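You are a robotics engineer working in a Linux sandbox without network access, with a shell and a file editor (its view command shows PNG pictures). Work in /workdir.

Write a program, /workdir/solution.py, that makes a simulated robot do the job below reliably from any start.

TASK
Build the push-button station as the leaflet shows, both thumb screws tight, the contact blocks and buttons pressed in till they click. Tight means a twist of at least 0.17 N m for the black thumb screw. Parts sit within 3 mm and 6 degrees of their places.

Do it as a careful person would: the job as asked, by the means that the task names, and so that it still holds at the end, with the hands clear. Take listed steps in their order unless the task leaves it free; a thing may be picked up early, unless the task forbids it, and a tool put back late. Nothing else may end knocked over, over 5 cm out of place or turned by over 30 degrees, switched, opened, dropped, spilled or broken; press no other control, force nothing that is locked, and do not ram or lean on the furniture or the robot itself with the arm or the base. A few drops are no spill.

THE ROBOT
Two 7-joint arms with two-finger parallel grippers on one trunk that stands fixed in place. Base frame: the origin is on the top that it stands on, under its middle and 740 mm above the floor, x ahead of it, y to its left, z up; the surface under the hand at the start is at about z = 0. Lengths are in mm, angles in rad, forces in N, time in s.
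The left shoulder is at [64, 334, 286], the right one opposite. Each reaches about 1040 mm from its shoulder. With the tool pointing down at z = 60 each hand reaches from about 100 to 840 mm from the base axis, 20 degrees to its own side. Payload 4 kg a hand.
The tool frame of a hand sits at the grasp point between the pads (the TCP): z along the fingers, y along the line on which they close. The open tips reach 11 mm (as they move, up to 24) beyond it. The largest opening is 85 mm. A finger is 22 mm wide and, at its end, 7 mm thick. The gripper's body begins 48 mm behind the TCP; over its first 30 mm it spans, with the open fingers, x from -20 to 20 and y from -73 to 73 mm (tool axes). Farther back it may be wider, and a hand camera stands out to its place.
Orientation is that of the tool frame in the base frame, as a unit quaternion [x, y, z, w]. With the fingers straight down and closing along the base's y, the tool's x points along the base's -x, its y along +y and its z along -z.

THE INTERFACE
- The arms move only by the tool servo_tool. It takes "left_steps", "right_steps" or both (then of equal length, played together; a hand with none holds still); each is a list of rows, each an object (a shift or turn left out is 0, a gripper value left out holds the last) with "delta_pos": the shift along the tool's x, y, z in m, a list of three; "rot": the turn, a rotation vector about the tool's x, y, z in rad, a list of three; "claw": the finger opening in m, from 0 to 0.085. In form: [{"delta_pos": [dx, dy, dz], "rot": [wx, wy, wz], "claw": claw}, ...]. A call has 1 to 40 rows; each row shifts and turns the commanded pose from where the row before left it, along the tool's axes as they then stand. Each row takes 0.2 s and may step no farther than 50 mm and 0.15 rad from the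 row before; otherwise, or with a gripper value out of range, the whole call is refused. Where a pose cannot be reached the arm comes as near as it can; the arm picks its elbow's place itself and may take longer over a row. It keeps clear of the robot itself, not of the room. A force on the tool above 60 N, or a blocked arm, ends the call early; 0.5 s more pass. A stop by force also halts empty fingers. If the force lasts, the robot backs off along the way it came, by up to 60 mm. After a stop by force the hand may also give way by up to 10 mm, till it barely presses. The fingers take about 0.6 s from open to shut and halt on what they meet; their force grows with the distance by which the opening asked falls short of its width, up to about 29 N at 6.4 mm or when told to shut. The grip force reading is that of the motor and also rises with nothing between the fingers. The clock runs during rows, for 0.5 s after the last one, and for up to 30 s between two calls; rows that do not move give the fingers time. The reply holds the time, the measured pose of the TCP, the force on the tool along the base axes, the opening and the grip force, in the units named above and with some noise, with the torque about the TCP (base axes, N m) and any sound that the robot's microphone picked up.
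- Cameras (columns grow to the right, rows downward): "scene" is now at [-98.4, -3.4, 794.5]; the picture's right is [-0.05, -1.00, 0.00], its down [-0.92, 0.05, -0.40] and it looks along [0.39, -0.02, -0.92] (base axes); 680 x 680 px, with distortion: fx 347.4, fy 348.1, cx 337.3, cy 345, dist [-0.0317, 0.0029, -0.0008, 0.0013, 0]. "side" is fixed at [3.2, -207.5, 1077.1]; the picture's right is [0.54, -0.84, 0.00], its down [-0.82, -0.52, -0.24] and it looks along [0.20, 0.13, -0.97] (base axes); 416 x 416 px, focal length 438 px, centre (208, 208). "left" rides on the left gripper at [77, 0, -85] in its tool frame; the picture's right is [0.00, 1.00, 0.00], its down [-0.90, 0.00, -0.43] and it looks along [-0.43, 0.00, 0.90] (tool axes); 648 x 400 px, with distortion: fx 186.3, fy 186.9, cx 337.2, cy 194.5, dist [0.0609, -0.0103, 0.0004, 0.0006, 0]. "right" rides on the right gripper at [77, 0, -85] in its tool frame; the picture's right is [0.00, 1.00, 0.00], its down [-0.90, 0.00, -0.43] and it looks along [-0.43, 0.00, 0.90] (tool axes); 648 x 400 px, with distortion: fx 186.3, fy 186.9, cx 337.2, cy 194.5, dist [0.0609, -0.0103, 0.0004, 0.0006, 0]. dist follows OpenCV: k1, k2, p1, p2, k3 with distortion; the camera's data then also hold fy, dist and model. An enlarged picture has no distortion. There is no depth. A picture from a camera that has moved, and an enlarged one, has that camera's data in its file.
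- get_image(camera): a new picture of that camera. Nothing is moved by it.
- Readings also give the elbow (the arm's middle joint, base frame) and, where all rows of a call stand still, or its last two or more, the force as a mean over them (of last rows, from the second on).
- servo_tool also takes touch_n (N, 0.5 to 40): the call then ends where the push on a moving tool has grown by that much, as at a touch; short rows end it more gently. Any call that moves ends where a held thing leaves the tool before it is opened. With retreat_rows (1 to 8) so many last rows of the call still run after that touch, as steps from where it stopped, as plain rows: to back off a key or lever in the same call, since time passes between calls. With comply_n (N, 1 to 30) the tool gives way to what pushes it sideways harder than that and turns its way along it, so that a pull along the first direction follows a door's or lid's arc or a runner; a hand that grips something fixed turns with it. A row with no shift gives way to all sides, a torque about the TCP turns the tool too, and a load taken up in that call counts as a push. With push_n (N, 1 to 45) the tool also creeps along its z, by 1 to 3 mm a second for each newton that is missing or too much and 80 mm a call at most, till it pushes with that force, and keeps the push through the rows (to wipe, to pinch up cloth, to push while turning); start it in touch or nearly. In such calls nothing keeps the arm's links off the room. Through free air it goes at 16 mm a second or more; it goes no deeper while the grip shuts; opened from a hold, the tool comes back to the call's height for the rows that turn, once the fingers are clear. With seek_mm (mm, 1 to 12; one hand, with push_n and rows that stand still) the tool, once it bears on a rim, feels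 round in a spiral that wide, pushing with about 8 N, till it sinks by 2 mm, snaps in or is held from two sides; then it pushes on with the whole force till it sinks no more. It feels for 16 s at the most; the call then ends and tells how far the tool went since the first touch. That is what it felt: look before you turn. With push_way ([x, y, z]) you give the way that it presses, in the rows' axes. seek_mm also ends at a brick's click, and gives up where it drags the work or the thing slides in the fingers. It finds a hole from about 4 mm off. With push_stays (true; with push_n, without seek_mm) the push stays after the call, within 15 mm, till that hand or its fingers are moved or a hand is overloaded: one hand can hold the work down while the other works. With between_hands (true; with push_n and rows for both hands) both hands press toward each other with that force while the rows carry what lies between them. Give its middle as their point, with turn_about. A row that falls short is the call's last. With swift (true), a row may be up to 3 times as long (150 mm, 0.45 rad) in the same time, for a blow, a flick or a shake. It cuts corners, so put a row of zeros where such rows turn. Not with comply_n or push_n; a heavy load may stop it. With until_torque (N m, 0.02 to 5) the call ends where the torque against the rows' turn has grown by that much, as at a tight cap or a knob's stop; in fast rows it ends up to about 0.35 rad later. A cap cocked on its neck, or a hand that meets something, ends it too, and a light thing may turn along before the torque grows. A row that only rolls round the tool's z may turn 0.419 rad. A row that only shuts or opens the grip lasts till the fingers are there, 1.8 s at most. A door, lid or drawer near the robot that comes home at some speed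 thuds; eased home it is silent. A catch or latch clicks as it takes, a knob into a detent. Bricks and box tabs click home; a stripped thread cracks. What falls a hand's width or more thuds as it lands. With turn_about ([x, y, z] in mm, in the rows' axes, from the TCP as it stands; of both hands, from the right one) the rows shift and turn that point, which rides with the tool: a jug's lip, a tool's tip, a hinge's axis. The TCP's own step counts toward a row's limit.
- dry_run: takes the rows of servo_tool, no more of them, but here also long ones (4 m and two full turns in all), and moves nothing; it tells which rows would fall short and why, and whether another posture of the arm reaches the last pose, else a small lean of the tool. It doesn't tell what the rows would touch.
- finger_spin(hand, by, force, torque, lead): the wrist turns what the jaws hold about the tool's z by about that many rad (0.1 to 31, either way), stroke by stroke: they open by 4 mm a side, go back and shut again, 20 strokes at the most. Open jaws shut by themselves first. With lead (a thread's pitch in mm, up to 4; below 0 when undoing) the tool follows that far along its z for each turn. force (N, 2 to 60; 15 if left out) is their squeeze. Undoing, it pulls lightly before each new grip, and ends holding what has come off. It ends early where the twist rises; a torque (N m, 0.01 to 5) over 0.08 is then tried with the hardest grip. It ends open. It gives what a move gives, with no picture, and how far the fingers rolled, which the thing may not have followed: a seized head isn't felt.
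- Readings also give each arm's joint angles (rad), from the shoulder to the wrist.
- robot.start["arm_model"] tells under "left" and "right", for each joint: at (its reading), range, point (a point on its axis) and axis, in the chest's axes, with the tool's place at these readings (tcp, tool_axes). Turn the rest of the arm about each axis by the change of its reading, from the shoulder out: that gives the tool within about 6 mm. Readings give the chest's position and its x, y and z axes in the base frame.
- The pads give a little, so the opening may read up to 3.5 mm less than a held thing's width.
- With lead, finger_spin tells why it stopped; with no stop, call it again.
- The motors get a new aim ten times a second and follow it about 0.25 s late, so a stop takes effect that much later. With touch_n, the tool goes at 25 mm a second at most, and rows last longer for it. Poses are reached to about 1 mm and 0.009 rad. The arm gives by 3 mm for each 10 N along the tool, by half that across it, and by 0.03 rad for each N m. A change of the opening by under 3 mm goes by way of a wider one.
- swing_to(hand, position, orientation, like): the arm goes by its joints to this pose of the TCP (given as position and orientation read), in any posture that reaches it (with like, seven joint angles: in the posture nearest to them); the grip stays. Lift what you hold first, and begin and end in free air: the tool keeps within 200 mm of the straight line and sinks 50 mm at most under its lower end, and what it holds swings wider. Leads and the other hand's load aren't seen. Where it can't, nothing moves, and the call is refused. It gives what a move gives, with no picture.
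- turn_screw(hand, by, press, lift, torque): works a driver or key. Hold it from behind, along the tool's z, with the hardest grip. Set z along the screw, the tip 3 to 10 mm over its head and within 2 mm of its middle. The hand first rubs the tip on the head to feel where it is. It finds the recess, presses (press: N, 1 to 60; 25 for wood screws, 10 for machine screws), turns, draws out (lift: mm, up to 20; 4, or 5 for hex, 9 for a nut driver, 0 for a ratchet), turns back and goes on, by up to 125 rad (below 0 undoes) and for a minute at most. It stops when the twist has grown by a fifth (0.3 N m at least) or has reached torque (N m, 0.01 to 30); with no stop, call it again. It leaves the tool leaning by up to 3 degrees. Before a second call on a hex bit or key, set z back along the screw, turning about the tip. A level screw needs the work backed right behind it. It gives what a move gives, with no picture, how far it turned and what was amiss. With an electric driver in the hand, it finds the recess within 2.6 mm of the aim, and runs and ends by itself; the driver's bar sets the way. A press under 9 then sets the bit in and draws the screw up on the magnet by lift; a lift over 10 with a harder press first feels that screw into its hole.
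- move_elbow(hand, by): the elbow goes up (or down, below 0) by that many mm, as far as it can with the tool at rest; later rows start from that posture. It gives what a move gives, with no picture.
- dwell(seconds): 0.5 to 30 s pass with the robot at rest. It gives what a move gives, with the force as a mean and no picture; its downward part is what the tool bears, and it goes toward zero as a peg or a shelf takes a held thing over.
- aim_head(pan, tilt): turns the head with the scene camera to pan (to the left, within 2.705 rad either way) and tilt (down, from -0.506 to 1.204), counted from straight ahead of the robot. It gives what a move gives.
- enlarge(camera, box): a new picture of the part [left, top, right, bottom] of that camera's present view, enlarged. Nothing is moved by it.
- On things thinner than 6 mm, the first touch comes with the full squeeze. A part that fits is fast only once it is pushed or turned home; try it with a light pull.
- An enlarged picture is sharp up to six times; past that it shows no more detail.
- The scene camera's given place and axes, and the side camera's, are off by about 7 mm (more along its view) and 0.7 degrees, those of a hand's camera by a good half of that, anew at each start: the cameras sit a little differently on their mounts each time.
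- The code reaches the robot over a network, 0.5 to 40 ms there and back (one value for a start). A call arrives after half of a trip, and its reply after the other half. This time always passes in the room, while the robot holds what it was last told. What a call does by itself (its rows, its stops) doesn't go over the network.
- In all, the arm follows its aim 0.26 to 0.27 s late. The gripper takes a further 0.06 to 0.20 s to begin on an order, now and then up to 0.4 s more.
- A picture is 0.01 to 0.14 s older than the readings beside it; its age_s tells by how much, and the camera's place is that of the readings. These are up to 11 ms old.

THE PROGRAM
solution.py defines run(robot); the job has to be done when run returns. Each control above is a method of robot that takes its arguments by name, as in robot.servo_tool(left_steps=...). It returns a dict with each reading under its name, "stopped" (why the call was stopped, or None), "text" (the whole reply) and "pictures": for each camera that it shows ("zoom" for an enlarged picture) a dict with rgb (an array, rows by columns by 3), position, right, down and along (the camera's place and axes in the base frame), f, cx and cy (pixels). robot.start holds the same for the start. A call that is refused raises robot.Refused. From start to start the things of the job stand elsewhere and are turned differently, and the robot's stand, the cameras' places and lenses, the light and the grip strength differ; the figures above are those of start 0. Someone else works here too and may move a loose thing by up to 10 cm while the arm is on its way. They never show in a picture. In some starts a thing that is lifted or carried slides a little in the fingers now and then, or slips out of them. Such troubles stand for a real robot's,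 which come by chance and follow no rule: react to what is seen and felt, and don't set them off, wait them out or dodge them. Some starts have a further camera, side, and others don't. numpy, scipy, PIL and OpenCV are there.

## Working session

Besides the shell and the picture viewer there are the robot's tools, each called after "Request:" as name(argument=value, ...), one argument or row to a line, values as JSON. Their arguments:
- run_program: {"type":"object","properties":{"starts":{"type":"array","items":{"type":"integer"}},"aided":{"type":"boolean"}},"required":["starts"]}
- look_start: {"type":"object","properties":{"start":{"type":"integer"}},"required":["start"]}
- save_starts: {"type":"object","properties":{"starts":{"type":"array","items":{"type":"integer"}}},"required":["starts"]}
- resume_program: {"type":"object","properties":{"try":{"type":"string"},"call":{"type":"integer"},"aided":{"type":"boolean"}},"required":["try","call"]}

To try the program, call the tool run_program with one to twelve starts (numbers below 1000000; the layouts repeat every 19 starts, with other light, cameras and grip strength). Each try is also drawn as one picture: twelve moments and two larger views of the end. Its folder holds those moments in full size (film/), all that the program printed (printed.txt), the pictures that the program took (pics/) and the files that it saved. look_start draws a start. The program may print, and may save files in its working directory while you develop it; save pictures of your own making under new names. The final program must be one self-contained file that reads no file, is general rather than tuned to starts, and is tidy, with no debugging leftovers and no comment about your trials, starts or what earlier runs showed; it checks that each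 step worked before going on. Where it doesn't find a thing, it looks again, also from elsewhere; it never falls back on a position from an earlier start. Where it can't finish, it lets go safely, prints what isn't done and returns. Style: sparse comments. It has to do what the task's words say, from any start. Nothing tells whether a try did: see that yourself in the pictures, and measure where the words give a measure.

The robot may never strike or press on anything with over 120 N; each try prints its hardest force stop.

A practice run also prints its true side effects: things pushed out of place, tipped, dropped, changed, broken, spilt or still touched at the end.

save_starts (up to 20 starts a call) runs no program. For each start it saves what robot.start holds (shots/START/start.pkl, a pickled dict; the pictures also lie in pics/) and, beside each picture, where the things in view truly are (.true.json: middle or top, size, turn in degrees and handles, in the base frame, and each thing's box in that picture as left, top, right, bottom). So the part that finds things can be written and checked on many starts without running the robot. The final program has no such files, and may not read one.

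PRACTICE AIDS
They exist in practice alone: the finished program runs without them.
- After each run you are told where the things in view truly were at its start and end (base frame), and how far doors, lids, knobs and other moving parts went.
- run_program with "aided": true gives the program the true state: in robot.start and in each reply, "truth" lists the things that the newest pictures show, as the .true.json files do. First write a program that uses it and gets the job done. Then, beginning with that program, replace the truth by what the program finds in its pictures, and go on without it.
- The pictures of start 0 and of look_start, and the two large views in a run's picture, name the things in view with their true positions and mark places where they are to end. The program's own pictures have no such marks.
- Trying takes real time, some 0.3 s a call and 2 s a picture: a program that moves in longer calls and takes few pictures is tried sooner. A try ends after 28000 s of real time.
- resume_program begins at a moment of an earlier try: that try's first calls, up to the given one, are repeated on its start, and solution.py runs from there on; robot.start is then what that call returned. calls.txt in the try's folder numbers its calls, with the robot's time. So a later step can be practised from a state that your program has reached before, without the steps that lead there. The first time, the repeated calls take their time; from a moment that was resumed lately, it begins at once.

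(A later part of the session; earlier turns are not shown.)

```bash
cd /workdir; cat dev/build.sh; cat dev/spy.py; cat dev/x1.py dev/x2.py; dev/build.sh dev/spy.py; wc solution.py; df -h . | tail -1; du -sh runs
```

```text
#!/bin/bash
cd /workdir; cat src/*.py "$@" > solution.py; python3 -m py_compile solution.py && wc -l solution.py


# ---- development logging
import resource as _rs, pickle as _pk, time as _tm, traceback as _tb, functools as _ft, sys as _sys
np.set_printoptions(precision=1,suppress=True,linewidth=250)
_log=open('log.txt','w'); _views=[]; _S={'n':0,'job':None,'calls':0,'t0':_tm.time()}
def L(*a):
    j=_S['job']; print(f"{_S['calls']:4d} {j.body.reply['time'] if j else 0:6.0f}",*a,file=_log,flush=True)
def _P(T): return f"{T[:3,3]} t{np.degrees(tilt_of(T)):.1f} y{np.degrees(yaw_of(T)):.1f}"
def _wrap(cls,name,after=None,before=None):
    f=getattr(cls,name)
    @_ft.wraps(f)
    def g(self,*a,**k):
        c=before(self,*a,**k) if before else None
        r=f(self,*a,**k)
        if after: after(self,r,c,*a,**k)
        return r
    setattr(cls,name,g)
def _view(self,v,c,name,*a,**k):
    _S['v']=v
    _views.append(dict(name=name,jpg=cv2.imencode('.jpg',v.rgb[...,::-1],[1,95])[1],f=v.f,centre=v.centre,base=v.base.copy(),mount=v.camera.mount.copy(),table=v.camera.table,width=v.width,
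        joints={h:self.body.joints(h) for h in HANDS},widths={h:self.body.width(h) for h in HANDS},by=_sys._getframe(2).f_code.co_name,args=(a,k),
        things=[(t.kind,t.T.copy(),t.fitted,t.held) for t in self.room.things],edges=self.room.table.copy()))
_wrap(Eyes,'view',_view)
def V(*show):
    _views[-1]['show']=[(k,T.copy()) for k,T in show]; return f'v{len(_views)-1}'
_Match=Match.__init__
_oldrefine=refine
def refine(*a,**k):
    r=_oldrefine(*a,**k); _S['sup']=r[1][0]; return r
_oldalign=align
def align(*a,**k):
    r=_oldalign(*a,**k); _S['als']=_S.get('als',[])[-20:]+[r]; return r
_oldrec=recognise
def recognise(*a,**k):
    r=_oldrec(*a,**k); _S['rec']=r; return r
def _m(m): return f"{m.kind} {m.middle} t{np.degrees(tilt_of(m.T)):.0f} s{m.support:.2f} c{m.colour:.0f} sc{m.score:.0f}"
_wrap(Room,'add',lambda s,r,c,m:_S.update(added=m))
_wrap(Eyes,'adopt',lambda s,r,c,name,spot,kinds,seen:L('adopt',name,V((_S['rec'][0].kind,_S['rec'][0].T)),'TAKEN '+_m(_S['added']) if len(seen)>c else 'no '+_m(_S['rec'][0])),lambda s,n,sp,k,seen:len(seen))
_wrap(Eyes,'scan',lambda s,r,c,name,spot,rad:L('scan',name,f'v{c[1]}',spot,'gone',[t.kind for t in c[0] if t not in s.room.things],'missing',s.missing()),lambda s,*a:(list(s.room.things),len(_views)))
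_wrap(Eyes,'refresh',lambda s,r,c,h,t:L('refresh',V((t.kind,t.T if r else _S['rec'][0].T)),r,_m(_S['rec'][0]),'moved',t.middle-c,f't{np.degrees(tilt_of(t.T)):.0f} n{len(t.sightings)}'),lambda s,h,t:t.middle)
_wrap(Eyes,'confirm',lambda s,r,c,h,t:L('confirm',V((t.kind,t.T)),r,f"s{_S['sup']:.2f}",'moved',t.middle-c),lambda s,h,t:t.middle)
def _inh(s,r,c,h):
    l=s.body.load[h];n=inv(l.grasp.T);mid=l.thing.shape.middle
    L('in_hand',V((l.thing.kind,s.body.tool(h)@l.grip)),r,'change',apply(l.grip,mid)-apply(c,mid),np.degrees(rotvec(l.grip@inv(c))),'vs nominal',apply(l.grip,mid)-apply(n,mid),np.degrees(rotvec(l.grip@inv(n))),[f"{m.support:.2f}/{m.score:.0f}" for m in _S['ms']],'w',s.body.width(h))
def _inh0(s,h): _S['ms']=[]; return s.body.load[h].grip
_S['ms']=[]
def _mm(s,r,c,*a,**k): _S['ms']=_S['ms'][-7:]+[s]
_wrap(Match,'__init__',_mm)
_wrap(Eyes,'in_hand',_inh,_inh0)
def _st0(s,h,spot=None,without=None): _S['als']=[];return s.box.T
def _st(s,r,c,h,spot=None,without=None):
    d=inv(c)@s.box.T;best=max(_S['als'],key=lambda a:np.mean(a[1]))
    L('station',V(*[(t.kind,t.T) for t in [s.box]+[u for u in s.all('cover') if u.fitted]]),'wide' if spot is None else 'near',r,np.array2string(np.r_[d[:2,3],np.degrees(yaw_of(d))],precision=2),[round(float(v),2) for v in best[1]],[round(float(v),2) for v in _S['als'][0][1]])
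_wrap(Eyes,'station',_st,_st0)
_wrap(Eyes,'seat',lambda s,r,c,h,t:L('seat',V((t.kind,t.T if r is None else r)),t.kind,f"s{_S['sup']:.2f}",None if r is None else _P(inv(s.box.T)@r)))
_wrap(Eyes,'calibrate',lambda s,r,c,h,vs:L('calibrate',h,V(('box',s.box.T)),_P(s.box.T),(inv(c)@s.cameras[h].mount)[:3,3],np.degrees(rotvec(inv(c)@s.cameras[h].mount)),[f"{m.support:.2f}" for m in _S['ms']]),lambda s,h,v:s.cameras[h].mount)
_wrap(Eyes,'furnish',lambda s,r,c:L('furnish',s.room.table[:,2],'box',_P(r.T),f'{r.support:.2f}',[f'{t.kind} {_P(t.T)}' for t in s.room.things if t.sort in('board','leaflet')]))
_lean=lambda g:getattr(g,'lean',np.nan)
_oldplan=plan_for
def plan_for(body,parts,goal):
    t=_tm.time();p=_oldplan(body,parts,goal)
    L('PLAN',p and f"{p.thing.kind} {p.reach.hand} cost {p.cost:.1f}/{p.reach.cost:.1f} {f'w{p.grasp.width:.1f}+{p.reach.opening-p.grasp.width:.0f} lean {np.degrees(_lean(p.grasp)):.0f}' if p.grasp else f'by {apply(p.move,p.thing.middle)-p.thing.middle} {np.degrees(yaw_of(p.move)):.0f}'} slant {np.degrees(lean_of(p.reach.T)):.0f} {p.purpose} at {p.thing.middle}",f'{_tm.time()-t:.1f}s');return p
def _trim(s,r,c,h,T,within=.3): (within<.6) and L('trim',_S['calls']-c[0],'from',c[1],'to',np.array2string((s.tool(h)-T)[:3,3],precision=2),f'{np.degrees(apart(s.tool(h),T)[1]):.2f}deg')
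_wrap(Body,'trim',_trim,lambda s,h,T,within=.3:(_S['calls'],(s.tool(h)-T)[:3,3]))
def _txt(r): return ' / '.join(l for l in r['text'].splitlines() if not l.startswith(('left','right','time','chest','head','truth','scene','side')))[:330]
def _where(s,h):
    j=_S['job'];l=s.load[h];return _P(inv(j.eyes.box.T)@s.tool(h)@(l.grip if l else DOWN))
_wrap(Body,'push',lambda s,r,c,h,f,n,*a,**k:L('push',f,k or '',_where(s,h),'F',s.force(h),'w',s.width(h),_txt(s.reply)))
def _glide(s,r,c,h,T,step=30,touch=None):
    if r: L('touch','left',np.round(apart(s.tool(h),T)[0],1),_where(s,h),'F',s.force(h))
_wrap(Body,'glide',_glide)
for _n in ('take','deliver','lay_aside','fasten','recover','hunt','review','put_down','hand_over','drag','examine'):
    _wrap(Job,_n,None,lambda s,*a,_n=_n,**k:L('==',_n,*[getattr(x,'name','') for x in a]))
_wrap(Job,'advance',lambda s,r,c,slot:L('== end',slot.name,'part',bool(slot.part),'done',slot.done,f"real {_tm.time()-_S['t0']:.0f} cpu {_tm.process_time():.0f} peak {_rs.getrusage(0).ru_maxrss//1024} MB"))
_wrap(Trouble,'__init__',lambda s,r,c,*a:L('TROUBLE',*a,[_S['job'].body.width(h) for h in HANDS]))
class _Robot:
    def __init__(s,r): s.r=r; s.start=r.start; s.Refused=r.Refused
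    def __getattr__(s,n):
        def f(**k):
            _S['calls']+=1
            try: r=getattr(s.r,n)(**k)
            except s.Refused as e: L('REFUSED',n,str(e)[:200]); raise
            if n=='finger_spin':
                b=_S['job'].body;h=k['hand'];q=b.joints(h)[6];b.reply=r;L('spin',k['by'],_where(b,h),'j7',q,r[h+'_joint angles'][6],'w',b.width(h),_txt(r))
            elif n=='dry_run':
                if 'short' in r['text']: L('dry',r['text'][:250])
            elif n!='enlarge' and 'push_n' not in k and _txt(r).strip() and not ('touch_n' in k and 'heard' not in r['text']) and n!='aim_head': L('said',n,_txt(r))
            return r
        return f
import io as _io
_G=globals()
class _Pk(_pk.Pickler):
    def persistent_id(s,o):
        if isinstance(o,Shape): return ('shape',[k for k in SHAPES if SHAPES[k] is o][0])
        if isinstance(o,_Robot): return ('robot',0)
        if isinstance(o,Clues): return ('robot',0)
        if isinstance(o,type) and _G.get(o.__name__) is o and o.__module__==Job.__module__: return ('cls',o.__name__)
class _Un(_pk.Unpickler):
    def persistent_load(s,p): return SHAPES[p[1]] if p[0]=='shape' else _S['robot'] if p[0]=='robot' else _G[p[1]]
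def _dump(s,slot):
    s.body.reply={k:v for k,v in s.body.reply.items() if k!='pictures'}
    try:
        with open(f"state_{_S['calls']}.pkl",'wb') as f: _Pk(f).dump(s)
    except Exception as e: L('dump failed',e)
    L('== begin',slot.name,'try',slot.tries)
_wrap(Job,'advance',None,_dump)
def _attempt(self,step,*a):
    try: step(*a)
    except Exception as e:
        print(f"{_S['calls']} {[getattr(x,'name','') for x in a]} {step.__name__}: {e!r}"[:200])
        if not isinstance(e,Trouble): L('EXCEPTION',_tb.format_exc())
        return False
    return True
Job.attempt=_attempt
_wrap(Body,'can_reach',lambda s,r,c,re,*a:r or L('BARRED',re.hand,_P(re.T)))
_wrap(Eyes,'search_station',lambda s,r,c,n,k:L('search_station',k,f'v{len(_views)-1}',[_m(_S['added']) for t in s.loose(k)]))
_wrap(Eyes,'find_station',lambda s,r,c:L('find_station',V(('box',s.box.T)),_P(s.box.T)))
_wrap(Job,'__init__',lambda s,r,c,robot:_S.update(job=s))
TRIES=12
_oldrun=run
def run(robot):
    _S['robot']=_Robot(robot)
    try:
        if 'RESUME' in _G:
            job=_S['job']=_Un(open(RESUME,'rb')).load()
            for s in job.slots: s.tries=0
            for t in job.room.things: t.sightings=[];t.support=getattr(t,"support",1.0)
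            job.work();print('undone',[s.name for s in job.undone()])
        else: _oldrun(_S['robot'])
    except Exception: _tb.print_exc(limit=-4); L(_tb.format_exc())
    L('END',f"real {_tm.time()-_S['t0']:.0f}")
    _pk.dump(dict(views=_views,start={k:v for k,v in robot.start.items() if k not in('pictures','truth')}),open('views.pkl','wb'))
DROP={'cover':.3,'screw':.5,'plate':.3,'button':.8};EARLY={'cover':.2,'screw':.4,'plate':.15,'button':.4,'block':.2};LAST=12;BELIEF=0
RESUME='/workdir/runs/028_start204/state_371.pkl'
2533 solution.py
  2533  14750 129637 solution.py
/dev/vda        252G  6.2G   75G   8% /
4.6G	runs
```

```bash
cd /workdir; cat src/50_job.py
```

```text
# ---------------------------------------------------------------- the job

PLACES = ("left", "middle", "right")
PITCH = 0.8
# The twist asked for in each go at a screw, in N m: less in the last ones, should the fingers keep slipping.
TWISTS = (0.26,) * 6 + (0.22, 0.22, 0.2, 0.2)
TRIES = 20
# Spots from which to look for a part that the head's camera doesn't show: behind the shoulders first.
HAUNTS = [(190, 430), (190, -430), (400, 400), (400, -400), (450, 0), (180, 0), (320, 200), (320, -200), (320, 620), (560, 350), (560, -350)]


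class Slot:
    """A part's place in the station. Above it, the part meets its opening at the height rim and is in it below entry."""

    def __init__(self, kind, place, position, rim, entry, force):
        self.kind, self.sort, self.name = kind, kind.split()[-1], f"{place} {kind}".strip()
        self.T, self.rim, self.entry, self.force = shift(*position), rim, entry, force
        self.part, self.done, self.tries = None, False, 0


def leaflet_steps():
    top = BOX_TOP - COVER_LIP + COVER_TOP
    blocks = [Slot(f"{colour} block", place, (x, SEAT_Y, BOX_FLOOR), 5.5, 4, 20)
              for colour, place, x in zip(("green", "red", "green"), PLACES, SEATS)]
    buttons = [Slot(f"{colour} button", place, (x, SEAT_Y, top + PLATE_TOP - STEM), STEM, 12, 20)
               for colour, place, x in zip(COLOURS, PLACES, SEATS)]
    return [blocks[0], blocks[2], blocks[1],
            Slot("cover", "", (0, 0, BOX_TOP - COVER_LIP), COVER_LIP, 1.5, 8),
            *(Slot("screw", place, (x, 0, 48.6), top - 48.6, 4, 4) for place, x in (("left", -SCREW_X), ("right", SCREW_X))),
            *(Slot(f"{colour} plate", place, (x, SEAT_Y - PLATE_HOLE, top), 2.0, 1.2, 4)
              for colour, place, x in zip(COLOURS, PLACES, SEATS)),
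            buttons[0], buttons[2], buttons[1]]


class Job:
    def __init__(self, robot):
        self.body = Body(robot)
        self.room, self.eyes, self.slots = self.body.room, Eyes(self.body), leaflet_steps()
        self.ready = False

    def goal(self, slot):
        covers = [] if slot.sort in ("block", "cover") else self.eyes.fitted("cover")
        return (covers[0].T @ shift(z=COVER_LIP - BOX_TOP) if covers else self.eyes.box.T) @ slot.T

    def height(self, hand, slot):
        """How far the held part is above its place."""
        return self.body.carried(hand).T[2, 3] - slot.T[2, 3]

    # Getting ready

    def prepare(self):
        body, eyes = self.body, self.eyes
        for hand in HANDS:
            if np.abs(body.joints(hand) - body.parked(hand)).max() > 0.3:
                body.glide(hand, shift(-40, 0, max(400 - body.aim[hand][2, 3], 20)) @ body.aim[hand])
        for hand in HANDS:
            body.swing(hand, body.parked(hand))
        body.note(body.robot.aim_head(pan=0.0, tilt=1.17))
        eyes.box.T = eyes.furnish().T
        for hand in HANDS:
            views = []
            for i, (x, y, distance) in enumerate(((-60, 0, 150), (0, 40, 110), (60, 0, 150), (0, -40, 110))):
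                self.look_at(apply(eyes.box.T, [x, y, BOX_TOP]), [hand], distance, yaw_of(eyes.box.T) + i * np.pi / 2)
                views.append(eyes.view(hand, eyes.box.corners, 25))
            eyes.calibrate(hand, views)
        self.stand_clear()
        eyes.calibrate_scene()
        eyes.furnish()
        self.hunt(list(PARTS), 2)
        self.ready = True

    def look_at(self, spot, *options):
        for _ in range(4):
            reach = Planner(self.body).lookout(spot, *options)
            if reach and self.body.bring(reach):
                self.body.open(reach.hand, reach.opening)
                return reach.hand
        raise Trouble("there is no room to look")

    def stand_clear(self):
        for hand in HANDS:
            self.body.park(hand)

    def hunt(self, kinds, haunts=len(HAUNTS)):
        """Look over the table, and with the hands' cameras in its corners while any of these kinds is missing."""
        self.stand_clear()
        self.eyes.survey()
        for kind in set(kinds) & set(self.eyes.missing()) if self.ready else ():
            self.eyes.search_station(self.look_at(apply(self.eyes.box.T, [0, 0, BOX_TOP]), HANDS, 130), kind)
        for x, y in HAUNTS[:haunts]:
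            if set(kinds) & set(self.eyes.missing()) and Planner(self.body).lookout(np.array([x, y, 0.0]), HANDS, 190):
                self.eyes.scan(self.look_at(np.array([x, y, 0.0]), HANDS, 190), np.array([x, y, 0.0]), 170)

    # Taking and leaving

    def examine(self, thing):
        """Look at a part from two opposite sides, along the box."""
        for heading in yaw_of(self.eyes.box.T) + np.array([0, np.pi]):
            if thing in self.room.things:
                self.eyes.study(self.look_at(thing.middle, HANDS, 100, heading), thing)

    def approach(self, slot):
        """Bring a hand over a part, and look and plan by turns till the plan stands. What lies on the station comes first."""
        body, studied, examined = self.body, [], []
        for looks in range(12):
            if slot.kind in self.eyes.missing() and not (looks and self.eyes.loose(slot.kind)):
                self.hunt([slot.kind])
            parts = self.room.strays()[:1] or self.eyes.loose(slot.kind)
            if not parts:
                slot.tries += TRIES // 3
                raise Trouble(f"no {slot.kind} can be found")
            doubtful = [part for part in parts if part not in examined and
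                        (part in studied and part.support < 0.65 or self.room.strays() and len(part.sightings) < 2)]
            plan = not doubtful and plan_for(body, parts, self.goal(slot) if parts[0].kind == slot.kind else None)
            if not plan:
                part = (doubtful or parts)[0]
                if part in examined:
                    self.room.things.remove(part)
                    break
                examined.append(part)
                self.examine(part)
                continue
            length, angle = apart(body.aim[plan.reach.hand], plan.reach.hover)
            if studied[-1:] != [plan.thing] or length > 25 or angle > 0.3:
                if not body.bring(plan.reach):
                    continue
                body.open(plan.reach.hand, max(plan.reach.opening, 60) if self.roomy(plan.reach) else plan.reach.opening)
                if studied.count(plan.thing) < 3:
                    studied.append(plan.thing)
                    self.eyes.study(plan.reach.hand, plan.thing)
                    continue
            if body.can_reach(plan.reach):
                return plan
        self.room.barred.clear()
        slot.tries += TRIES // 10
        raise Trouble(f"there is no way to take the {slot.kind}")

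    def roomy(self, reach):
        return min(self.room.hand_room(self.room.cloud(), reach.hover, 60)) > 8

    def take(self, plan):
        body, hand, thing, grasp = self.body, plan.reach.hand, plan.thing, plan.grasp
        body.glide(hand, plan.reach.hover)
        if abs(body.width(hand) - plan.reach.opening) > 1:
            body.open(hand, plan.reach.opening)
        body.glide(hand, plan.reach.T @ shift(z=-42))
        if not self.eyes.confirm(hand, thing):
            raise Trouble(f"the {thing.kind} doesn't lie as it did")
        T = thing.T @ grasp.T
        self.grip(hand, thing, grasp, plan.reach.opening)
        body.glide(hand, shift(z=12) @ T, step=4)
        body.glide(hand, shift(z=70) @ T)
        self.inspect_grip(hand)

    def grip(self, hand, thing, grasp, opening):
        body, T = self.body, thing.T @ grasp.T
        body.glide(hand, T @ shift(z=-38))
        body.trim(hand, T @ shift(z=-38), 0.8)
        if body.glide(hand, T @ shift(z=-1), touch=4) and apart(body.tool(hand), T)[0] > 3.5:
            raise Trouble(f"the fingers met something before the {thing.kind}")
        body.trim(hand, T, 0.45)
        body.open(hand, 0)
        if not grasp.least < body.width(hand) < grasp.width + 2.5:
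            body.open(hand, opening)
            raise Trouble(f"the fingers missed the {thing.kind}")
        # The shutting fingers centre the part and square it up.
        grip = inv(body.tool(hand)) @ thing.T
        pinch = apply(grip @ grasp.T, [0, 0, tip_length(grasp.width) - 4])
        closing = (grip @ grasp.T)[:3, 1]
        grip = shift(pinch[0], 0, pinch[2]) @ turn(*np.cross(closing, [0, 1, 0])) @ shift(*-pinch) @ grip
        body.load[hand], thing.held, thing.sightings = Load(thing, grasp, grip), True, []

    def drag(self, plan):
        body, hand, T = self.body, plan.reach.hand, plan.reach.T
        body.glide(hand, plan.reach.hover)
        body.open(hand, 0)
        body.glide(hand, shift(z=25) @ T)
        body.trim(hand, shift(z=25) @ T, 0.8)
        if body.glide(hand, shift(z=-6) @ T, touch=3):
            body.press(hand, 6)
            body.push(hand, 6, 30, plan.move)
            body.ease(hand)
            plan.thing.T = between(np.eye(4), plan.move, 0.6) @ plan.thing.T
        plan.thing.sightings = []
        self.back_off(hand)
        self.eyes.station(hand)

    def hand_over(self, hand):
        """Pass an upturned part to the other hand; return the hand that then holds it."""
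        body, taker = self.body, other(hand)
        for _ in range(5):
            thing, grasp, grip = body.load[hand]
            exchange = Planner(body, thing).exchange(hand, grasp, grip)
            if not exchange:
                break
            if not body.bring(exchange.giver):
                continue
            body.open(taker, exchange.taker.opening)
            body.carried(hand).held = False
            try:
                arrived = body.bring(exchange.taker, alone=False)
            finally:
                thing.held = True
            if arrived and body.can_reach(exchange.taker, 0):
                self.inspect_grip(hand)
                try:
                    self.grip(taker, body.carried(hand), exchange.grasp, exchange.taker.opening)
                except Trouble:
                    self.back_off(taker)
                    raise
                body.open(hand, grasp.width + 8)
                body.load[hand] = None
                self.back_off(hand)
                self.inspect_grip(taker)
                return taker
        raise Trouble(f"there is no way to turn the {thing.kind} over")

    def holds(self, hand):
        load = self.body.load[hand]
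        return bool(load) and self.body.width(hand) > 0.3 * load.grasp.width

    def inspect_grip(self, hand):
        if not self.holds(hand):
            raise Trouble(f"the {self.body.load[hand].thing.kind} has left the fingers")
        if not self.eyes.in_hand(hand):
            raise Trouble(f"the {self.body.load[hand].thing.kind} sits strangely in the fingers")

    def let_go(self, hand, opening):
        body = self.body
        body.ease(hand)
        thing = body.carried(hand)
        body.open(hand, opening)
        body.load[hand], thing.held = None, False
        self.back_off(hand)

    def back_off(self, hand):
        start = self.body.aim[hand]
        self.body.glide(hand, start @ shift(z=-15), step=5)
        self.body.glide(hand, start @ shift(z=-HOVER))

    def lay_aside(self, hand):
        body = self.body
        for _ in range(6):
            thing, grasp, grip = body.load[hand]
            reach = Planner(body, thing).siding(hand, grasp, grip)
            if not reach:
                break
            if not body.bring(reach):
                continue
            body.rest(hand)
            body.carried(hand)
            self.eyes.scan(hand, reach.T[:3, 3], 125)
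            if Planner(body, thing).vacant(reach, grasp, grip) and body.can_reach(reach):
                body.glide(hand, shift(z=15) @ reach.T)
                body.glide(hand, shift(z=-6) @ reach.T, step=2, touch=2)
                self.let_go(hand, reach.opening)
                thing.shifted = True
                return self.eyes.study(hand, thing)
        raise Trouble(f"there is no place to put the {thing.kind} down")

    # Fitting

    def deliver(self, hand, slot):
        """Put the held part in its place. Say whether it is there; if not, it is still held."""
        body, clear = self.body, (62 if slot.sort in ("block", "cover") else 80) - slot.T[2, 3]
        for _ in range(5):
            thing, grasp, grip = body.load[hand]
            planner, goal = Planner(body, thing), self.goal(slot)
            reach = planner.berth(hand, grasp, grip, goal) or planner.berth(hand, grasp, grip, goal := shift(z=1.5) @ goal)
            if not reach:
                return False
            spin = inv(goal) @ reach.T @ grip

            def above(height):
                return shift(z=height) @ self.goal(slot) @ spin @ inv(body.load[hand].grip)

            if not (body.bring(reach) and body.can_reach(reach)):
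                continue
            body.glide(hand, above(clear))
            self.inspect_grip(hand)
            self.sight(hand, slot)
            if apart(above(0), reach.T)[0] > 3.5 or apart(above(0), reach.T)[1] > 0.1:
                body.glide(hand, shift(z=30) @ body.aim[hand])
                continue
            body.glide(hand, above(clear))
            if self.lower(hand, slot, above):
                slot.part, thing.fitted = thing, True
                self.finish(hand, slot, reach)
                return True
            body.ease(hand)
            body.glide(hand, shift(z=8) @ body.aim[hand], step=3)
            body.glide(hand, reach.hover)
            self.inspect_grip(hand)
        return False

    def sight(self, hand, slot):
        """See exactly where a part's place is. The cover hides too much for a close view."""
        if not (slot.sort != "cover" and self.eyes.station(hand, self.goal(slot)[:3, 3]) or self.eyes.station(hand)):
            raise Trouble("the box doesn't stand as it did")

    def lower(self, hand, slot, above):
        """Feel the held part into its opening; say whether it went in."""
        def entered():
            return "snap" in body.sounds or self.height(hand, slot) < slot.entry

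        body = self.body
        body.sounds = ""
        body.trim(hand, body.aim[hand], 0.8)
        if body.glide(hand, above(slot.rim + 3), touch=4) and self.height(hand, slot) > slot.rim + 4.5:
            return False
        body.trim(hand, above(slot.rim + 3))
        body.press(hand, min(slot.force, 8), 7 + int(slot.rim / 2))
        if not entered() and slot.sort == "block":
            body.push(hand, 15, 5)
        if not entered():
            body.push(hand, max(slot.force, 8), 10, seek_mm=3)
        if not self.holds(hand):
            raise Trouble(f"the {slot.kind} has left the fingers")
        return entered()

    def finish(self, hand, slot, reach):
        """With the part in its place and still held: fasten it if this grasp will do, let go, and look."""
        body, thing = self.body, slot.part
        if slot.sort in ("block", "button"):
            if "snap" not in body.sounds:
                body.press(hand, slot.force)
            slot.done = "snap" in body.sounds
        elif slot.sort == "screw":
            if lean_of(body.aim[hand]) < 0.06 and Planner(body, thing).sweep(body.aim[hand], 36) > 5:
                body.load[hand], thing.held, thing.T = None, False, self.goal(slot)
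                self.tighten(hand, slot)
        else:
            slot.done = True
        if body.load[hand]:
            self.let_go(hand, reach.opening)
        else:
            self.back_off(hand)
        self.eyes.station(hand, without=thing)
        self.check(hand, slot)

    def tighten(self, hand, slot):
        """Turn the screw till the twist has been reached twice, setting the hand back on its axis between the goes."""
        body, turned, stops = self.body, 0, 0
        for torque in TWISTS:
            stopped = body.note(body.robot.finger_spin(hand=hand, by=12.0, force=20.0, torque=torque, lead=PITCH))
            body.aim[hand], turned = body.tool(hand), turned + body.reply["fingers rolled"]
            stops += "torque asked" in (stopped or "")
            if stops == 2:
                slot.done = True
                return
            tips = max(21 - turned * PITCH / (2 * np.pi), 17.5)
            T = levelled(body.tool(hand) @ DOWN) @ DOWN
            T[:3, 3] = apply(self.goal(slot), [0, 0, tips + tip_length(22.5)])
            body.glide(hand, T, step=2)
            body.trim(hand, T, 0.5)

    def check(self, hand, slot):
        """Look whether the part sits in its place; if not, it counts as loose again."""
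        thing, goal = slot.part, self.goal(slot)
        if slot.sort == "screw":
            thing.T = goal @ shift(z=-4.6 * slot.done)
        T = self.eyes.seat(hand, thing)
        if T is not None:
            thing.T = T
            if slot.sort in ("block", "button", "screw") or (np.array(apart(goal, T)) < (1.6, 0.05)).all():
                return
        slot.part, slot.done, thing.fitted = None, False, False

    def fasten(self, slot):
        """Press a part home with the fingertips, or take a screw from straight above and tighten it."""
        body, thing, screw = self.body, slot.part, slot.sort == "screw"
        top = 21.5 if screw else thing.shape.corners[:, 2].max()
        planner = Planner(body, thing)
        reach = planner.overhead(top, 22.5 if screw else 0)
        if not reach:
            raise Trouble(f"the {slot.name} can't be reached from above")
        hand, offset = reach.hand, inv(self.goal(slot)) @ reach.T
        offset[:2, 3] = 0
        if not (body.bring(reach) and body.can_reach(reach)):
            return
        body.open(hand, 40 if screw else 0)
        self.sight(hand, slot)
        T = self.goal(slot) @ offset
        body.glide(hand, shift(z=25) @ T)
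        body.glide(hand, shift(z=0 if screw else 4) @ T, touch=4)
        body.trim(hand, body.aim[hand])
        if screw:
            self.tighten(hand, slot)
        else:
            body.sounds = ""
            for force in (12, 25, 38):
                if "snap" not in body.sounds:
                    body.press(hand, force)
            slot.done = "snap" in body.sounds
            body.ease(hand)
            thing.T = shift(z=body.tool(hand)[2, 3] - T[2, 3]) @ thing.T
        self.back_off(hand)
        self.eyes.station(hand)
        self.check(hand, slot)

    # Putting things right

    def free_hands(self):
        body = self.body
        for hand in HANDS:
            body.rest(hand)
            body.ease(hand)
            body.aim[hand], load = body.tool(hand), body.load[hand]
            if load and load.thing.fitted:
                self.let_go(hand, body.width(hand) + 6)
            elif load and self.holds(hand):
                body.glide(hand, shift(z=max(0, 135 - body.aim[hand][2, 3])) @ body.aim[hand], step=10)
                self.lay_aside(hand)
            else:
                if load:
                    self.room.things.remove(load.thing)
                    body.load[hand] = None
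                if body.aim[hand][2, 3] < 120:
                    self.back_off(hand)

    def review(self):
        """See that the box stands where it did, and that the parts which only lie in their places are still there."""
        for again in (False, True):
            if again:
                self.stand_clear()
                self.eyes.find_station()
            hand = self.look_at(apply(self.eyes.box.T, [0, 0, BOX_TOP]), HANDS, 110)
            if self.eyes.station(hand):
                break
        held = {slot.kind.replace("button", "plate").replace("screw", "cover")
                for slot in self.slots if slot.part and slot.sort in ("button", "screw")}
        for slot in self.slots:
            if slot.part and (not slot.done or slot.sort in ("cover", "plate") and slot.kind not in held):
                self.check(hand, slot)

    def recover(self):
        self.free_hands()
        if self.ready:
            self.hunt(list(PARTS))
            self.review()

    def put_down(self):
        """As a last resort, lower what is held till it rests on something, and let go."""
        for hand in HANDS:
            if self.holds(hand):
                self.body.glide(hand, shift(z=-self.body.carried(hand).corners[:, 2].min() - 3) @ self.body.aim[hand], touch=2)
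                self.let_go(hand, self.body.width(hand) + 10)

    def attempt(self, step, *arguments):
        try:
            step(*arguments)
        except Exception as trouble:
            print(f"Trouble: {trouble}")
            return False
        return True

    def advance(self, slot):
        if not self.ready:
            return self.prepare()
        if slot.part:
            return self.fasten(slot)
        plan = self.approach(slot)
        if plan.purpose == "drag":
            return self.drag(plan)
        self.take(plan)
        hand = self.hand_over(plan.reach.hand) if plan.purpose == "pass" else plan.reach.hand
        if plan.purpose == "aside" or not self.deliver(hand, slot):
            self.lay_aside(hand)

    def undone(self):
        return [slot for slot in self.slots if not slot.done]

    def work(self):
        while self.undone() and self.undone()[0].tries < TRIES and not any(self.body.load.values()):
            slot = self.undone()[0]
            slot.tries += 1
            if not self.attempt(self.advance, slot) and not self.attempt(self.recover):
                self.attempt(self.put_down)
                self.attempt(self.recover)
        self.attempt(self.put_down)
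        self.attempt(self.stand_clear)


def run(robot):
    job = Job(robot)
    job.work()
    print("Not done: " + ", ".join(slot.name for slot in job.undone()) if job.undone() else "The station is built.")
```

```bash
cd /workdir; cat src/45_eyes.py
```

```text
# ---------------------------------------------------------------- looking

PARTS = {"green block": 2, "red block": 1, "cover": 1, "screw": 2,
         **{f"{colour} {sort}": 1 for colour in COLOURS for sort in ("plate", "button")}}
SHOWN_AS = {"pale": ["cover"], **{colour: [kind for kind in PARTS if kind.startswith(colour)] for colour in COLOURS},
            "dark": ["screw", "green button", "blue button", "green block", "red block"]}
ON_TABLE = (6, 6, 1e-3, 1e-4, 1e-4, 0.05)


def around(spot, radius):
    return spot + radius * np.r_[np.eye(3), -np.eye(3)] * [1, 1, 0.5]


def blobs(view, mask, height, least):
    """The patches of a mask that cover at least so many square millimetres, largest first: (spot, mask)."""
    mask = cv2.morphologyEx(mask.astype(np.uint8), cv2.MORPH_OPEN, np.ones((3, 3), np.uint8))
    count, labels, stats, centres = cv2.connectedComponentsWithStats(mask)
    spots = view.ground(centres, height)
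    areas = [stats[i, cv2.CC_STAT_AREA] * view.grain(spots[i]) ** 2 if i else 0 for i in range(count)]
    return [(spots[i], labels == i) for i in np.argsort(areas)[::-1][:6] if areas[i] >= least]


def nudged(T, x):
    return T @ shift(*x[:2]) @ turn(z=x[2])


class Eyes:
    """Finds things and keeps the room's list of them true."""

    def __init__(self, body):
        self.body, self.room, pictures = body, body.room, body.robot.start["pictures"]
        self.head = camera_pose(pictures["scene"])
        self.cameras = {name: Camera(pictures[name], self.head if name == "scene" else body.tool(name))
                        for name in ("scene", *HANDS)}
        self.box = self.room.box

    def base(self, name):
        return self.head if name == "scene" else self.body.tool(name)

    def all(self, kind):
        return [thing for thing in self.room.things if kind in (thing.kind, thing.sort)]

    def loose(self, kind):
        return [thing for thing in self.all(kind) if thing.loose]

    def fitted(self, kind):
        return [thing for thing in self.all(kind) if thing.fitted]

    def missing(self):
        return [kind for kind, count in PARTS.items() if len(self.all(kind)) < count]

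    def picture(self, name, low, high):
        picture = self.body.robot.enlarge(camera=name, box=np.round(np.r_[low, high]).astype(int).tolist())["pictures"]["zoom"]
        if name == "scene":
            self.head = camera_pose(picture)
        return picture

    def view(self, name, points, margin=0.0, wide=False):
        """An enlarged picture of these points."""
        camera = self.cameras[name]
        local = apply(inv(self.base(name) @ camera.mount), points)
        depth = np.maximum(local[:, 2:], 30)
        pixels, pad = local[:, :2] / depth * camera.f + camera.centre, margin / depth * camera.f
        low, high = np.clip((pixels - pad).min(0), 0, camera.size), np.clip((pixels + pad).max(0), 0, camera.size)
        half = np.minimum(max(((high - low) / camera.size).max(), 1 / 6), 1) * camera.size / 2
        centre = np.clip((low + high) / 2, half, camera.size - half)
        picture = self.picture(name, centre - half, centre + half)
        blind = self.body.solids(name) if wide or name == "scene" else ()
        return View(picture, camera, self.base(name), None if name == "scene" else self.body.width(name), blind)

    def near(self, spot, reach, without=None):
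        """The things, but for the boards, that come this close to a spot."""
        return [thing for thing in self.room.things if thing is not without and thing.sort != "board"
                and np.linalg.norm(thing.middle - spot) < thing.shape.radius + reach]

    def hiders(self, thing):
        return self.near(thing.middle, thing.shape.radius + 60, thing)

    def levels(self, spot, reach):
        """The lowest and the highest level on which a part that lies about this spot may rest."""
        low, high = 0, 0
        for thing in (self.box, *self.all("board")):
            inside = (thing.shape.corners[:, :2].max(0) - np.abs(apply(inv(thing.T), spot)[:2])).min()
            if inside > -reach:
                high = max(high, {"box": 76, "button board": PLATE_REST}.get(thing.kind, BOARD_TOP))
            if inside > reach and thing is not self.box:
                low = BOARD_TOP
        return low, high

    def off_table(self, view):
        rows, columns = np.mgrid[:view.size[1]:4, :view.size[0]:4]
        outside = self.room.on_table(view.ground(np.stack([columns, rows], -1), 0)) < 5
        return cv2.resize(np.uint8(outside.reshape(rows.shape)), tuple(view.size), interpolation=cv2.INTER_NEAREST) > 0

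    # The table and what stands on it

    def furnish(self):
        """Find the table's edges, the leaflet and the two boards; return the box as this camera sees it."""
        view = self.view("scene", lifted(rectangle(900, 1700, 350), 0))
        paints = paint_maps(view.rgb, view.camera.table)
        top = [np.argwhere(mask)[::3, ::-1] for _, mask in blobs(view, paints["table"] > 0.7, 0, 20000)]
        if not top:
            raise Trouble("the table can't be seen")
        top = view.ground(np.concatenate(top), 0)[:, :2]
        normals = SIDES @ turn(z=np.radians((cv2.minAreaRect(np.float32(top))[2] + 45) % 90 - 45))[:2, :2].T
        self.room.table = np.c_[normals, np.percentile(top @ normals.T, 99.7, axis=0)]

        starts = [shift(x, y) @ turn(z=yaw - np.pi / 2) @ LEAFLET_LEAN
                  for x, y, yaw in product(range(320, 640, 20), range(-400, 401, 25), np.linspace(-0.45, 0.45, 7))]
        found = [self.settle(view, "leaflet", starts, 4.0)]
        free = ~view.silhouette([found[0].corners]) & ~self.off_table(view)
        boxes = []
        for spot, _ in blobs(view, (paints["yellow"] > 0.5) & free, 30, 1500)[:2]:
            starts = [shift(spot[0] + x, spot[1] + y) @ turn(z=yaw)
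                      for x, y, yaw in product((-15, 0, 15), (-15, 0, 15), np.arange(72) * np.pi / 36)]
            boxes.append(self.settle(self.view("scene", around(spot, 140)), "box", starts, 1.2))
        if not boxes:
            raise Trouble("the box can't be seen")
        free &= ~view.silhouette([strongest(boxes).corners])
        for spot, _ in blobs(view, (paints["wood"] > 0.5) & free, BOARD_TOP, 7000)[:2]:
            starts = [shift(spot[0] + x, spot[1] + y) @ turn(z=yaw)
                      for x, y, yaw in product(range(-50, 51, 25), range(-50, 51, 25), np.arange(48) * np.pi / 24)]
            close = self.view("scene", around(spot, 210))
            found.append(strongest(self.settle(close, kind, starts, 2.0) for kind in ("contact board", "button board")))
        self.room.things = [thing for thing in self.room.things if thing.sort not in ("board", "leaflet")]
        for match in found:
            self.room.add(match)
        return strongest(boxes)

    def settle(self, view, kind, starts, grain):
        """Find a large thing that stands flat on the table."""
        clues = Clues(view, starts[len(starts) // 2][:3, 3], grain)
        poses = search(clues, kind, starts, [6 * grain, 6 * grain, 0], [0, 0, 0.08], keep=4)
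        matches = [Match(clues, kind, T, ON_TABLE) for T in poses]
        if kind != "leaflet":
            matches += [Match(clues, kind, strongest(matches).T @ turn(z=yaw), ON_TABLE) for yaw in (np.pi / 2, np.pi, -np.pi / 2)]
        return strongest(matches)

    def box_in(self, view, grain):
        """The box as a camera that isn't yet calibrated sees it, and the same turned end for end."""
        clues = Clues(view, self.box.middle, grain)
        starts = [shift(*offset) @ self.box.T for offset in product((-14, 0, 14), (-14, 0, 14), (-6, 6))]

        def fitted(T):
            rough, _ = refine([view], self.box.shape, T, (8, 8, 8, 0.02, 0.02, 0.02), blur=2.5)
            return Match(clues, "box", rough, (8, 8, 8, 0.03, 0.03, 0.03))

        best = strongest(map(fitted, search(clues, "box", starts, [8, 8, 5], [0.01, 0.01, 0.03], keep=6)))
        return [fitted(best.T @ turn(z=yaw)) for yaw in (0, np.pi)]

    def calibrate(self, hand, views):
        """Find from views of the box where it stands and how the camera sits on the hand."""
        camera, points = self.cameras[hand], self.box.shape.creases[::9, :3]
        matches = max(zip(*(self.box_in(view, 1.2) for view in views)), key=lambda way: sum(match.support for match in way))
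        sights = [(view.base, apply(inv(view.T) @ match.T, points)) for view, match in zip(views, matches) if match.support > 0.8]
        start = levelled(strongest(matches).T)
        start[2, 3] = 0

        def misfit(x):
            gaps = []
            for base, seen in sights:
                meant = apply(inv(base @ camera.mount @ twist(x[3:])) @ nudged(start, x), points)
                gaps.append((meant[:, :2] / meant[:, 2:] * seen[:, 2:] - seen[:, :2]).ravel())
            return np.concatenate(gaps + [x[3:6] / 10, x[6:] * 100])

        fit = least_squares(misfit, np.zeros(9), x_scale=[1, 1, 0.01, 1, 1, 1, 0.01, 0.01, 0.01])
        if len(sights) < 3 or fit.fun.std() > 0.45:
            raise Trouble(f"the {hand} camera's views of the box don't agree")
        self.box.T, camera.mount = nudged(start, fit.x), camera.mount @ twist(fit.x[3:])

    def calibrate_scene(self):
        view = self.view("scene", around(self.box.middle, 140))
        match = self.box_in(view, 1.2)[0]
        if match.support > 0.6:
            seen, _ = refine([view], match.shape, levelled(match.T), (8, 8, 10, 0.005, 0.005, 0.02))
            view.camera.mount = inv(view.base) @ self.box.T @ inv(seen) @ view.T

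    # Loose parts

    def scan(self, name, spot, radius):
        """Look over a stretch of the table: drop the loose parts that have gone from it, add those that are new."""
        view = self.view(name, around(spot, radius), wide=True)
        paints, robot = paint_maps(view.rgb, view.camera.table), view.silhouette(view.robot)
        bare, seen = np.maximum(paints["table"], paints["wood"]) * (paints["dark"] < 0.5), []
        for thing in [thing for thing in self.room.things if thing.loose]:
            mask = view.silhouette([(thing.corners + thing.middle) / 2])
            if view.inside(view.pixels(thing.middle), 10) and mask.any() and not robot[mask].any():
                if bare[mask].mean() > 0.85:
                    self.room.things.remove(thing)
                else:
                    seen.append(thing)
        closed = robot | self.off_table(view)
        for paint, kinds in SHOWN_AS.items():
            for _ in range(8):
                known = [thing.middle + (thing.corners - thing.middle) * (1 + 6 / thing.shape.radius)
                         for thing in self.room.things if thing.sort != "board" and (thing is not self.box or paint not in COLOURS)]
                mask = (paints[paint] > 0.5) & ~closed & ~view.silhouette(known)
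                news = [blob for blob in blobs(view, mask, 25, {"pale": 2000, "dark": 200}.get(paint, 110))
                        if np.linalg.norm(blob[0] - spot) < 1.6 * radius]
                if not news or paint == "dark" and not set(kinds) & set(self.missing()):
                    break
                closed |= news[0][1]
                self.adopt(name, news[0][0], kinds, seen)
        return view

    def adopt(self, name, spot, kinds, seen):
        """Take a closer look at something new, and list it if it is a part."""
        reach = 100 if "cover" in kinds else 30
        view = self.view(name, around(spot, reach + 35), wide=True)
        for match in recognise(view, kinds, spot, self.levels(spot, reach), self.near(spot, 110)):
            unseen = [thing for thing in self.loose(match.kind) if thing not in seen]
            if match.support < 0.5 or match.score < 200:
                continue
            if match.kind not in self.missing():
                if not unseen or match.support < 0.7 or match.colour < 400:
                    continue
                self.room.things.remove(min(unseen, key=lambda thing: np.linalg.norm(thing.middle - match.middle)))
            seen.append(self.room.add(match))
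            return

    def search_station(self, name, kind):
        """Look for a part that has fallen into the box or onto it."""
        found = []
        for x, y in product(np.linspace(-80, 80, 3 if kind == "cover" else 7), (0,)):
            spot = apply(self.box.T, [x, y, 65 if self.fitted("cover") or kind == "cover" else 30])
            view = self.view(name, around(spot, 130 if kind == "cover" else 60), wide=True)
            lowest = BOX_TOP - 12 if self.fitted("cover") else BOX_FLOOR
            found += [match for match in recognise(view, [kind], spot, (lowest, 76), self.near(spot, 110))
                      if match.support > 0.6 and match.score > 250 and not match.miscoloured
                      and all(np.linalg.norm(match.middle - twin.middle) > 15 for twin in self.all(match.sort))]
        if found:
            self.room.add(strongest(found))

    def survey(self):
        for y in (0, 330, -330):
            self.scan("scene", np.array([320.0, y, 0]), 300)
        for y in (400, -400) if self.missing() else ():
            self.scan("scene", np.array([450.0, y, 0]), 450)

    def refresh(self, hand, thing):
        """Fit a loose part anew in a close view, and in earlier ones while they agree. Say False if it has gone."""
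        view, hiders = self.view(hand, thing.corners, 14, wide=True), self.hiders(thing)
        if Marks(view, thing.shape, thing.T, 1, hiders).share < 0.35:
            return True
        matches = recognise(view, [thing.kind], thing.middle, self.levels(thing.middle, thing.shape.radius + 5), hiders, [thing.T])
        best = matches[0]
        if thing.sightings and not (best.support > 0.85 and best.T[2, 2] > 0.9999):
            joint = strongest(laid(best.clues, thing.kind, start.T, hiders, thing.sightings) for start in (thing, *matches[:3]))
            if min(joint.supports) > 0.5 and joint.supports[0] > best.support - 0.2:
                best = joint
        if best.support < 0.5 or best.score < 200 or best.miscoloured:
            return False
        thing.T, thing.support, thing.sightings = best.T, best.support, [*best.earlier[:2], best.clues]
        return True

    def study(self, hand, target):
        """Look closely at a loose part and at everything that lies next to it."""
        spot = target.middle
        view = self.scan(hand, spot, 125)
        for board in self.all("board"):
            board.T = refine([view], board.shape, board.T, (3, 3, 1e-3, 1e-4, 1e-4, 0.01), self.near(spot, 200), 2.0)[0]
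        if target in self.room.things and not self.refresh(hand, target):
            self.room.things.remove(target)
            self.scan(hand, spot, 125)
        for thing in self.near(spot, 70, target):
            if thing.loose:
                self.refresh(hand, thing)

    def confirm(self, hand, thing):
        """A last look before the grasp; say whether the part still lies as it did."""
        view = self.view(hand, thing.corners, 8)
        flat = abs(thing.T[2, 2]) > 0.9999
        spread = (1.5, 1.5, 0.2, 1e-4, 1e-4, 0.03) if flat else (1.5, 1.5, 1, 0.03, 0.03, 0.03)
        T, (support,) = refine([view], thing.shape, thing.T, spread, self.hiders(thing))
        if support < max(0.45, 0.65 * thing.support) or apart(T, thing.T)[0] > 3:
            return False
        thing.T = T
        return True

    # Parts in the hand and in the station

    def in_hand(self, hand):
        """Measure how the part sits in the fingers."""
        load = self.body.load[hand]
        view = self.view(hand, self.body.carried(hand).corners, 12)
        view.base = np.eye(4)
        clues = Clues(view, apply(load.grip, load.thing.shape.middle), 1.0 if load.thing.sort == "cover" else 0.6)
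        kept = Match(clues, load.thing.kind, load.grip, (1.0, 0.4, 0.4, 0.01, 0.02, 0.01))
        slid = strongest(Match(clues, load.thing.kind, T, (2, 0.4, 2, 0.02, 0.1, 0.02))
                         for T in search(clues, load.thing.kind, [load.grip], [5, 0.3, 5], [0.02, 0.25, 0.02], keep=2))
        if load.thing.sort == "cover" and slid.support < 0.75:
            slid = strongest([slid, *(Match(clues, "cover", T, (2, 0.4, 2, 0.02, 0.1, 0.02)) for T in lookalikes(slid.shape, slid.T))])
        best = slid if slid.support > kept.support + 0.12 and slid.score > kept.score else kept
        if best.support > 0.45:
            twisted = inv(best.T) @ load.grip
            self.body.load[hand] = load._replace(grip=best.T @ turn(z=yaw_of(twisted) * (best.shape.symmetry == 0)))
        return best.support > 0.45

    def station(self, hand, spot=None, without=None):
        """Fit the box, and the cover on it, anew; say whether they are there.

        With a spot, that is done in a close view of it; else in a view of the whole, and for a box that has slid a little.
        The part named in without has just been put in and is left where it is.
        """
        view = self.view(hand, self.box.corners, 15) if spot is None else self.view(hand, around(spot, 60))
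        riders = [thing for thing in self.room.things if thing.fitted and thing is not without]
        things = [self.box] + [thing for thing in riders if thing.sort == "cover"]
        if self.body.load[hand]:
            self.body.carried(hand)

        def fit(offset):
            def poses(x):
                box = nudged(self.box.T @ shift(*offset), x)
                return [box] + [nudged(box @ inv(self.box.T) @ cover.T, x[3:]) for cover in things[1:]]

            x, supports = align([(view, thing.shape, self.hiders(thing)) for thing in things],
                                lambda x: [(view.T, T) for T in poses(x)], (1.5, 1.5, 0.01, 0.3, 0.3, 0.003))
            return np.mean(supports) - 0.008 * np.hypot(*offset), poses(x)

        offsets = product((0, -3, 3, -6, 6), (0, -3, 3)) if spot is None else [(0, 0)]
        support, found = max(map(fit, offsets), key=lambda option: option[0])
        if support > 0.6:
            self.move_station(found[0], riders)
            things[-1].T = found[-1]
        return support > 0.6

    def find_station(self):
        """Find the box again with the head's camera after it has been moved."""
        view = self.view("scene", around(self.box.middle, 240))
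        starts = [shift(x, y) @ self.box.T @ turn(z=yaw)
                  for x, y, yaw in product(range(-120, 121, 15), range(-120, 121, 15), np.linspace(-0.8, 0.8, 17))]
        rough = search(Clues(view, self.box.middle, 1.8), "box", starts, [8, 8, 0], [0, 0, 0.08], keep=3)
        view = self.view("scene", around(apply(rough[0], self.box.shape.middle), 160))
        clues, riders = Clues(view, self.box.middle, 1.2), [thing for thing in self.room.things if thing.fitted]
        best = strongest(Match(clues, "box", T, ON_TABLE, [Thing(thing.kind, T @ inv(self.box.T) @ thing.T) for thing in riders])
                         for T in rough)
        if best.support > 0.5:
            self.move_station(best.T, riders)

    def move_station(self, T, riders):
        for thing in riders:
            thing.T = T @ inv(self.box.T) @ thing.T
        self.box.T = T

    def seat(self, hand, thing):
        """A part's pose in the station as a close view shows it, or None if it isn't there."""
        view = self.view(hand, thing.corners, 10)
        spread = (0.5, 0.5, 3, 0.03, 0.03, 0.02) if thing.sort in ("block", "button") else (1.5, 1.5, 0.7, 0.04, 0.04, 0.04)
        starts = [thing.T, lookalikes(thing.shape, thing.T)[0]] if thing.shape.symmetry == 1 else [thing.T]
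        T, (support,) = max((refine([view], thing.shape, T, spread, self.hiders(thing)) for T in starts), key=lambda fit: fit[1])
        return T if support > 0.5 else None
```

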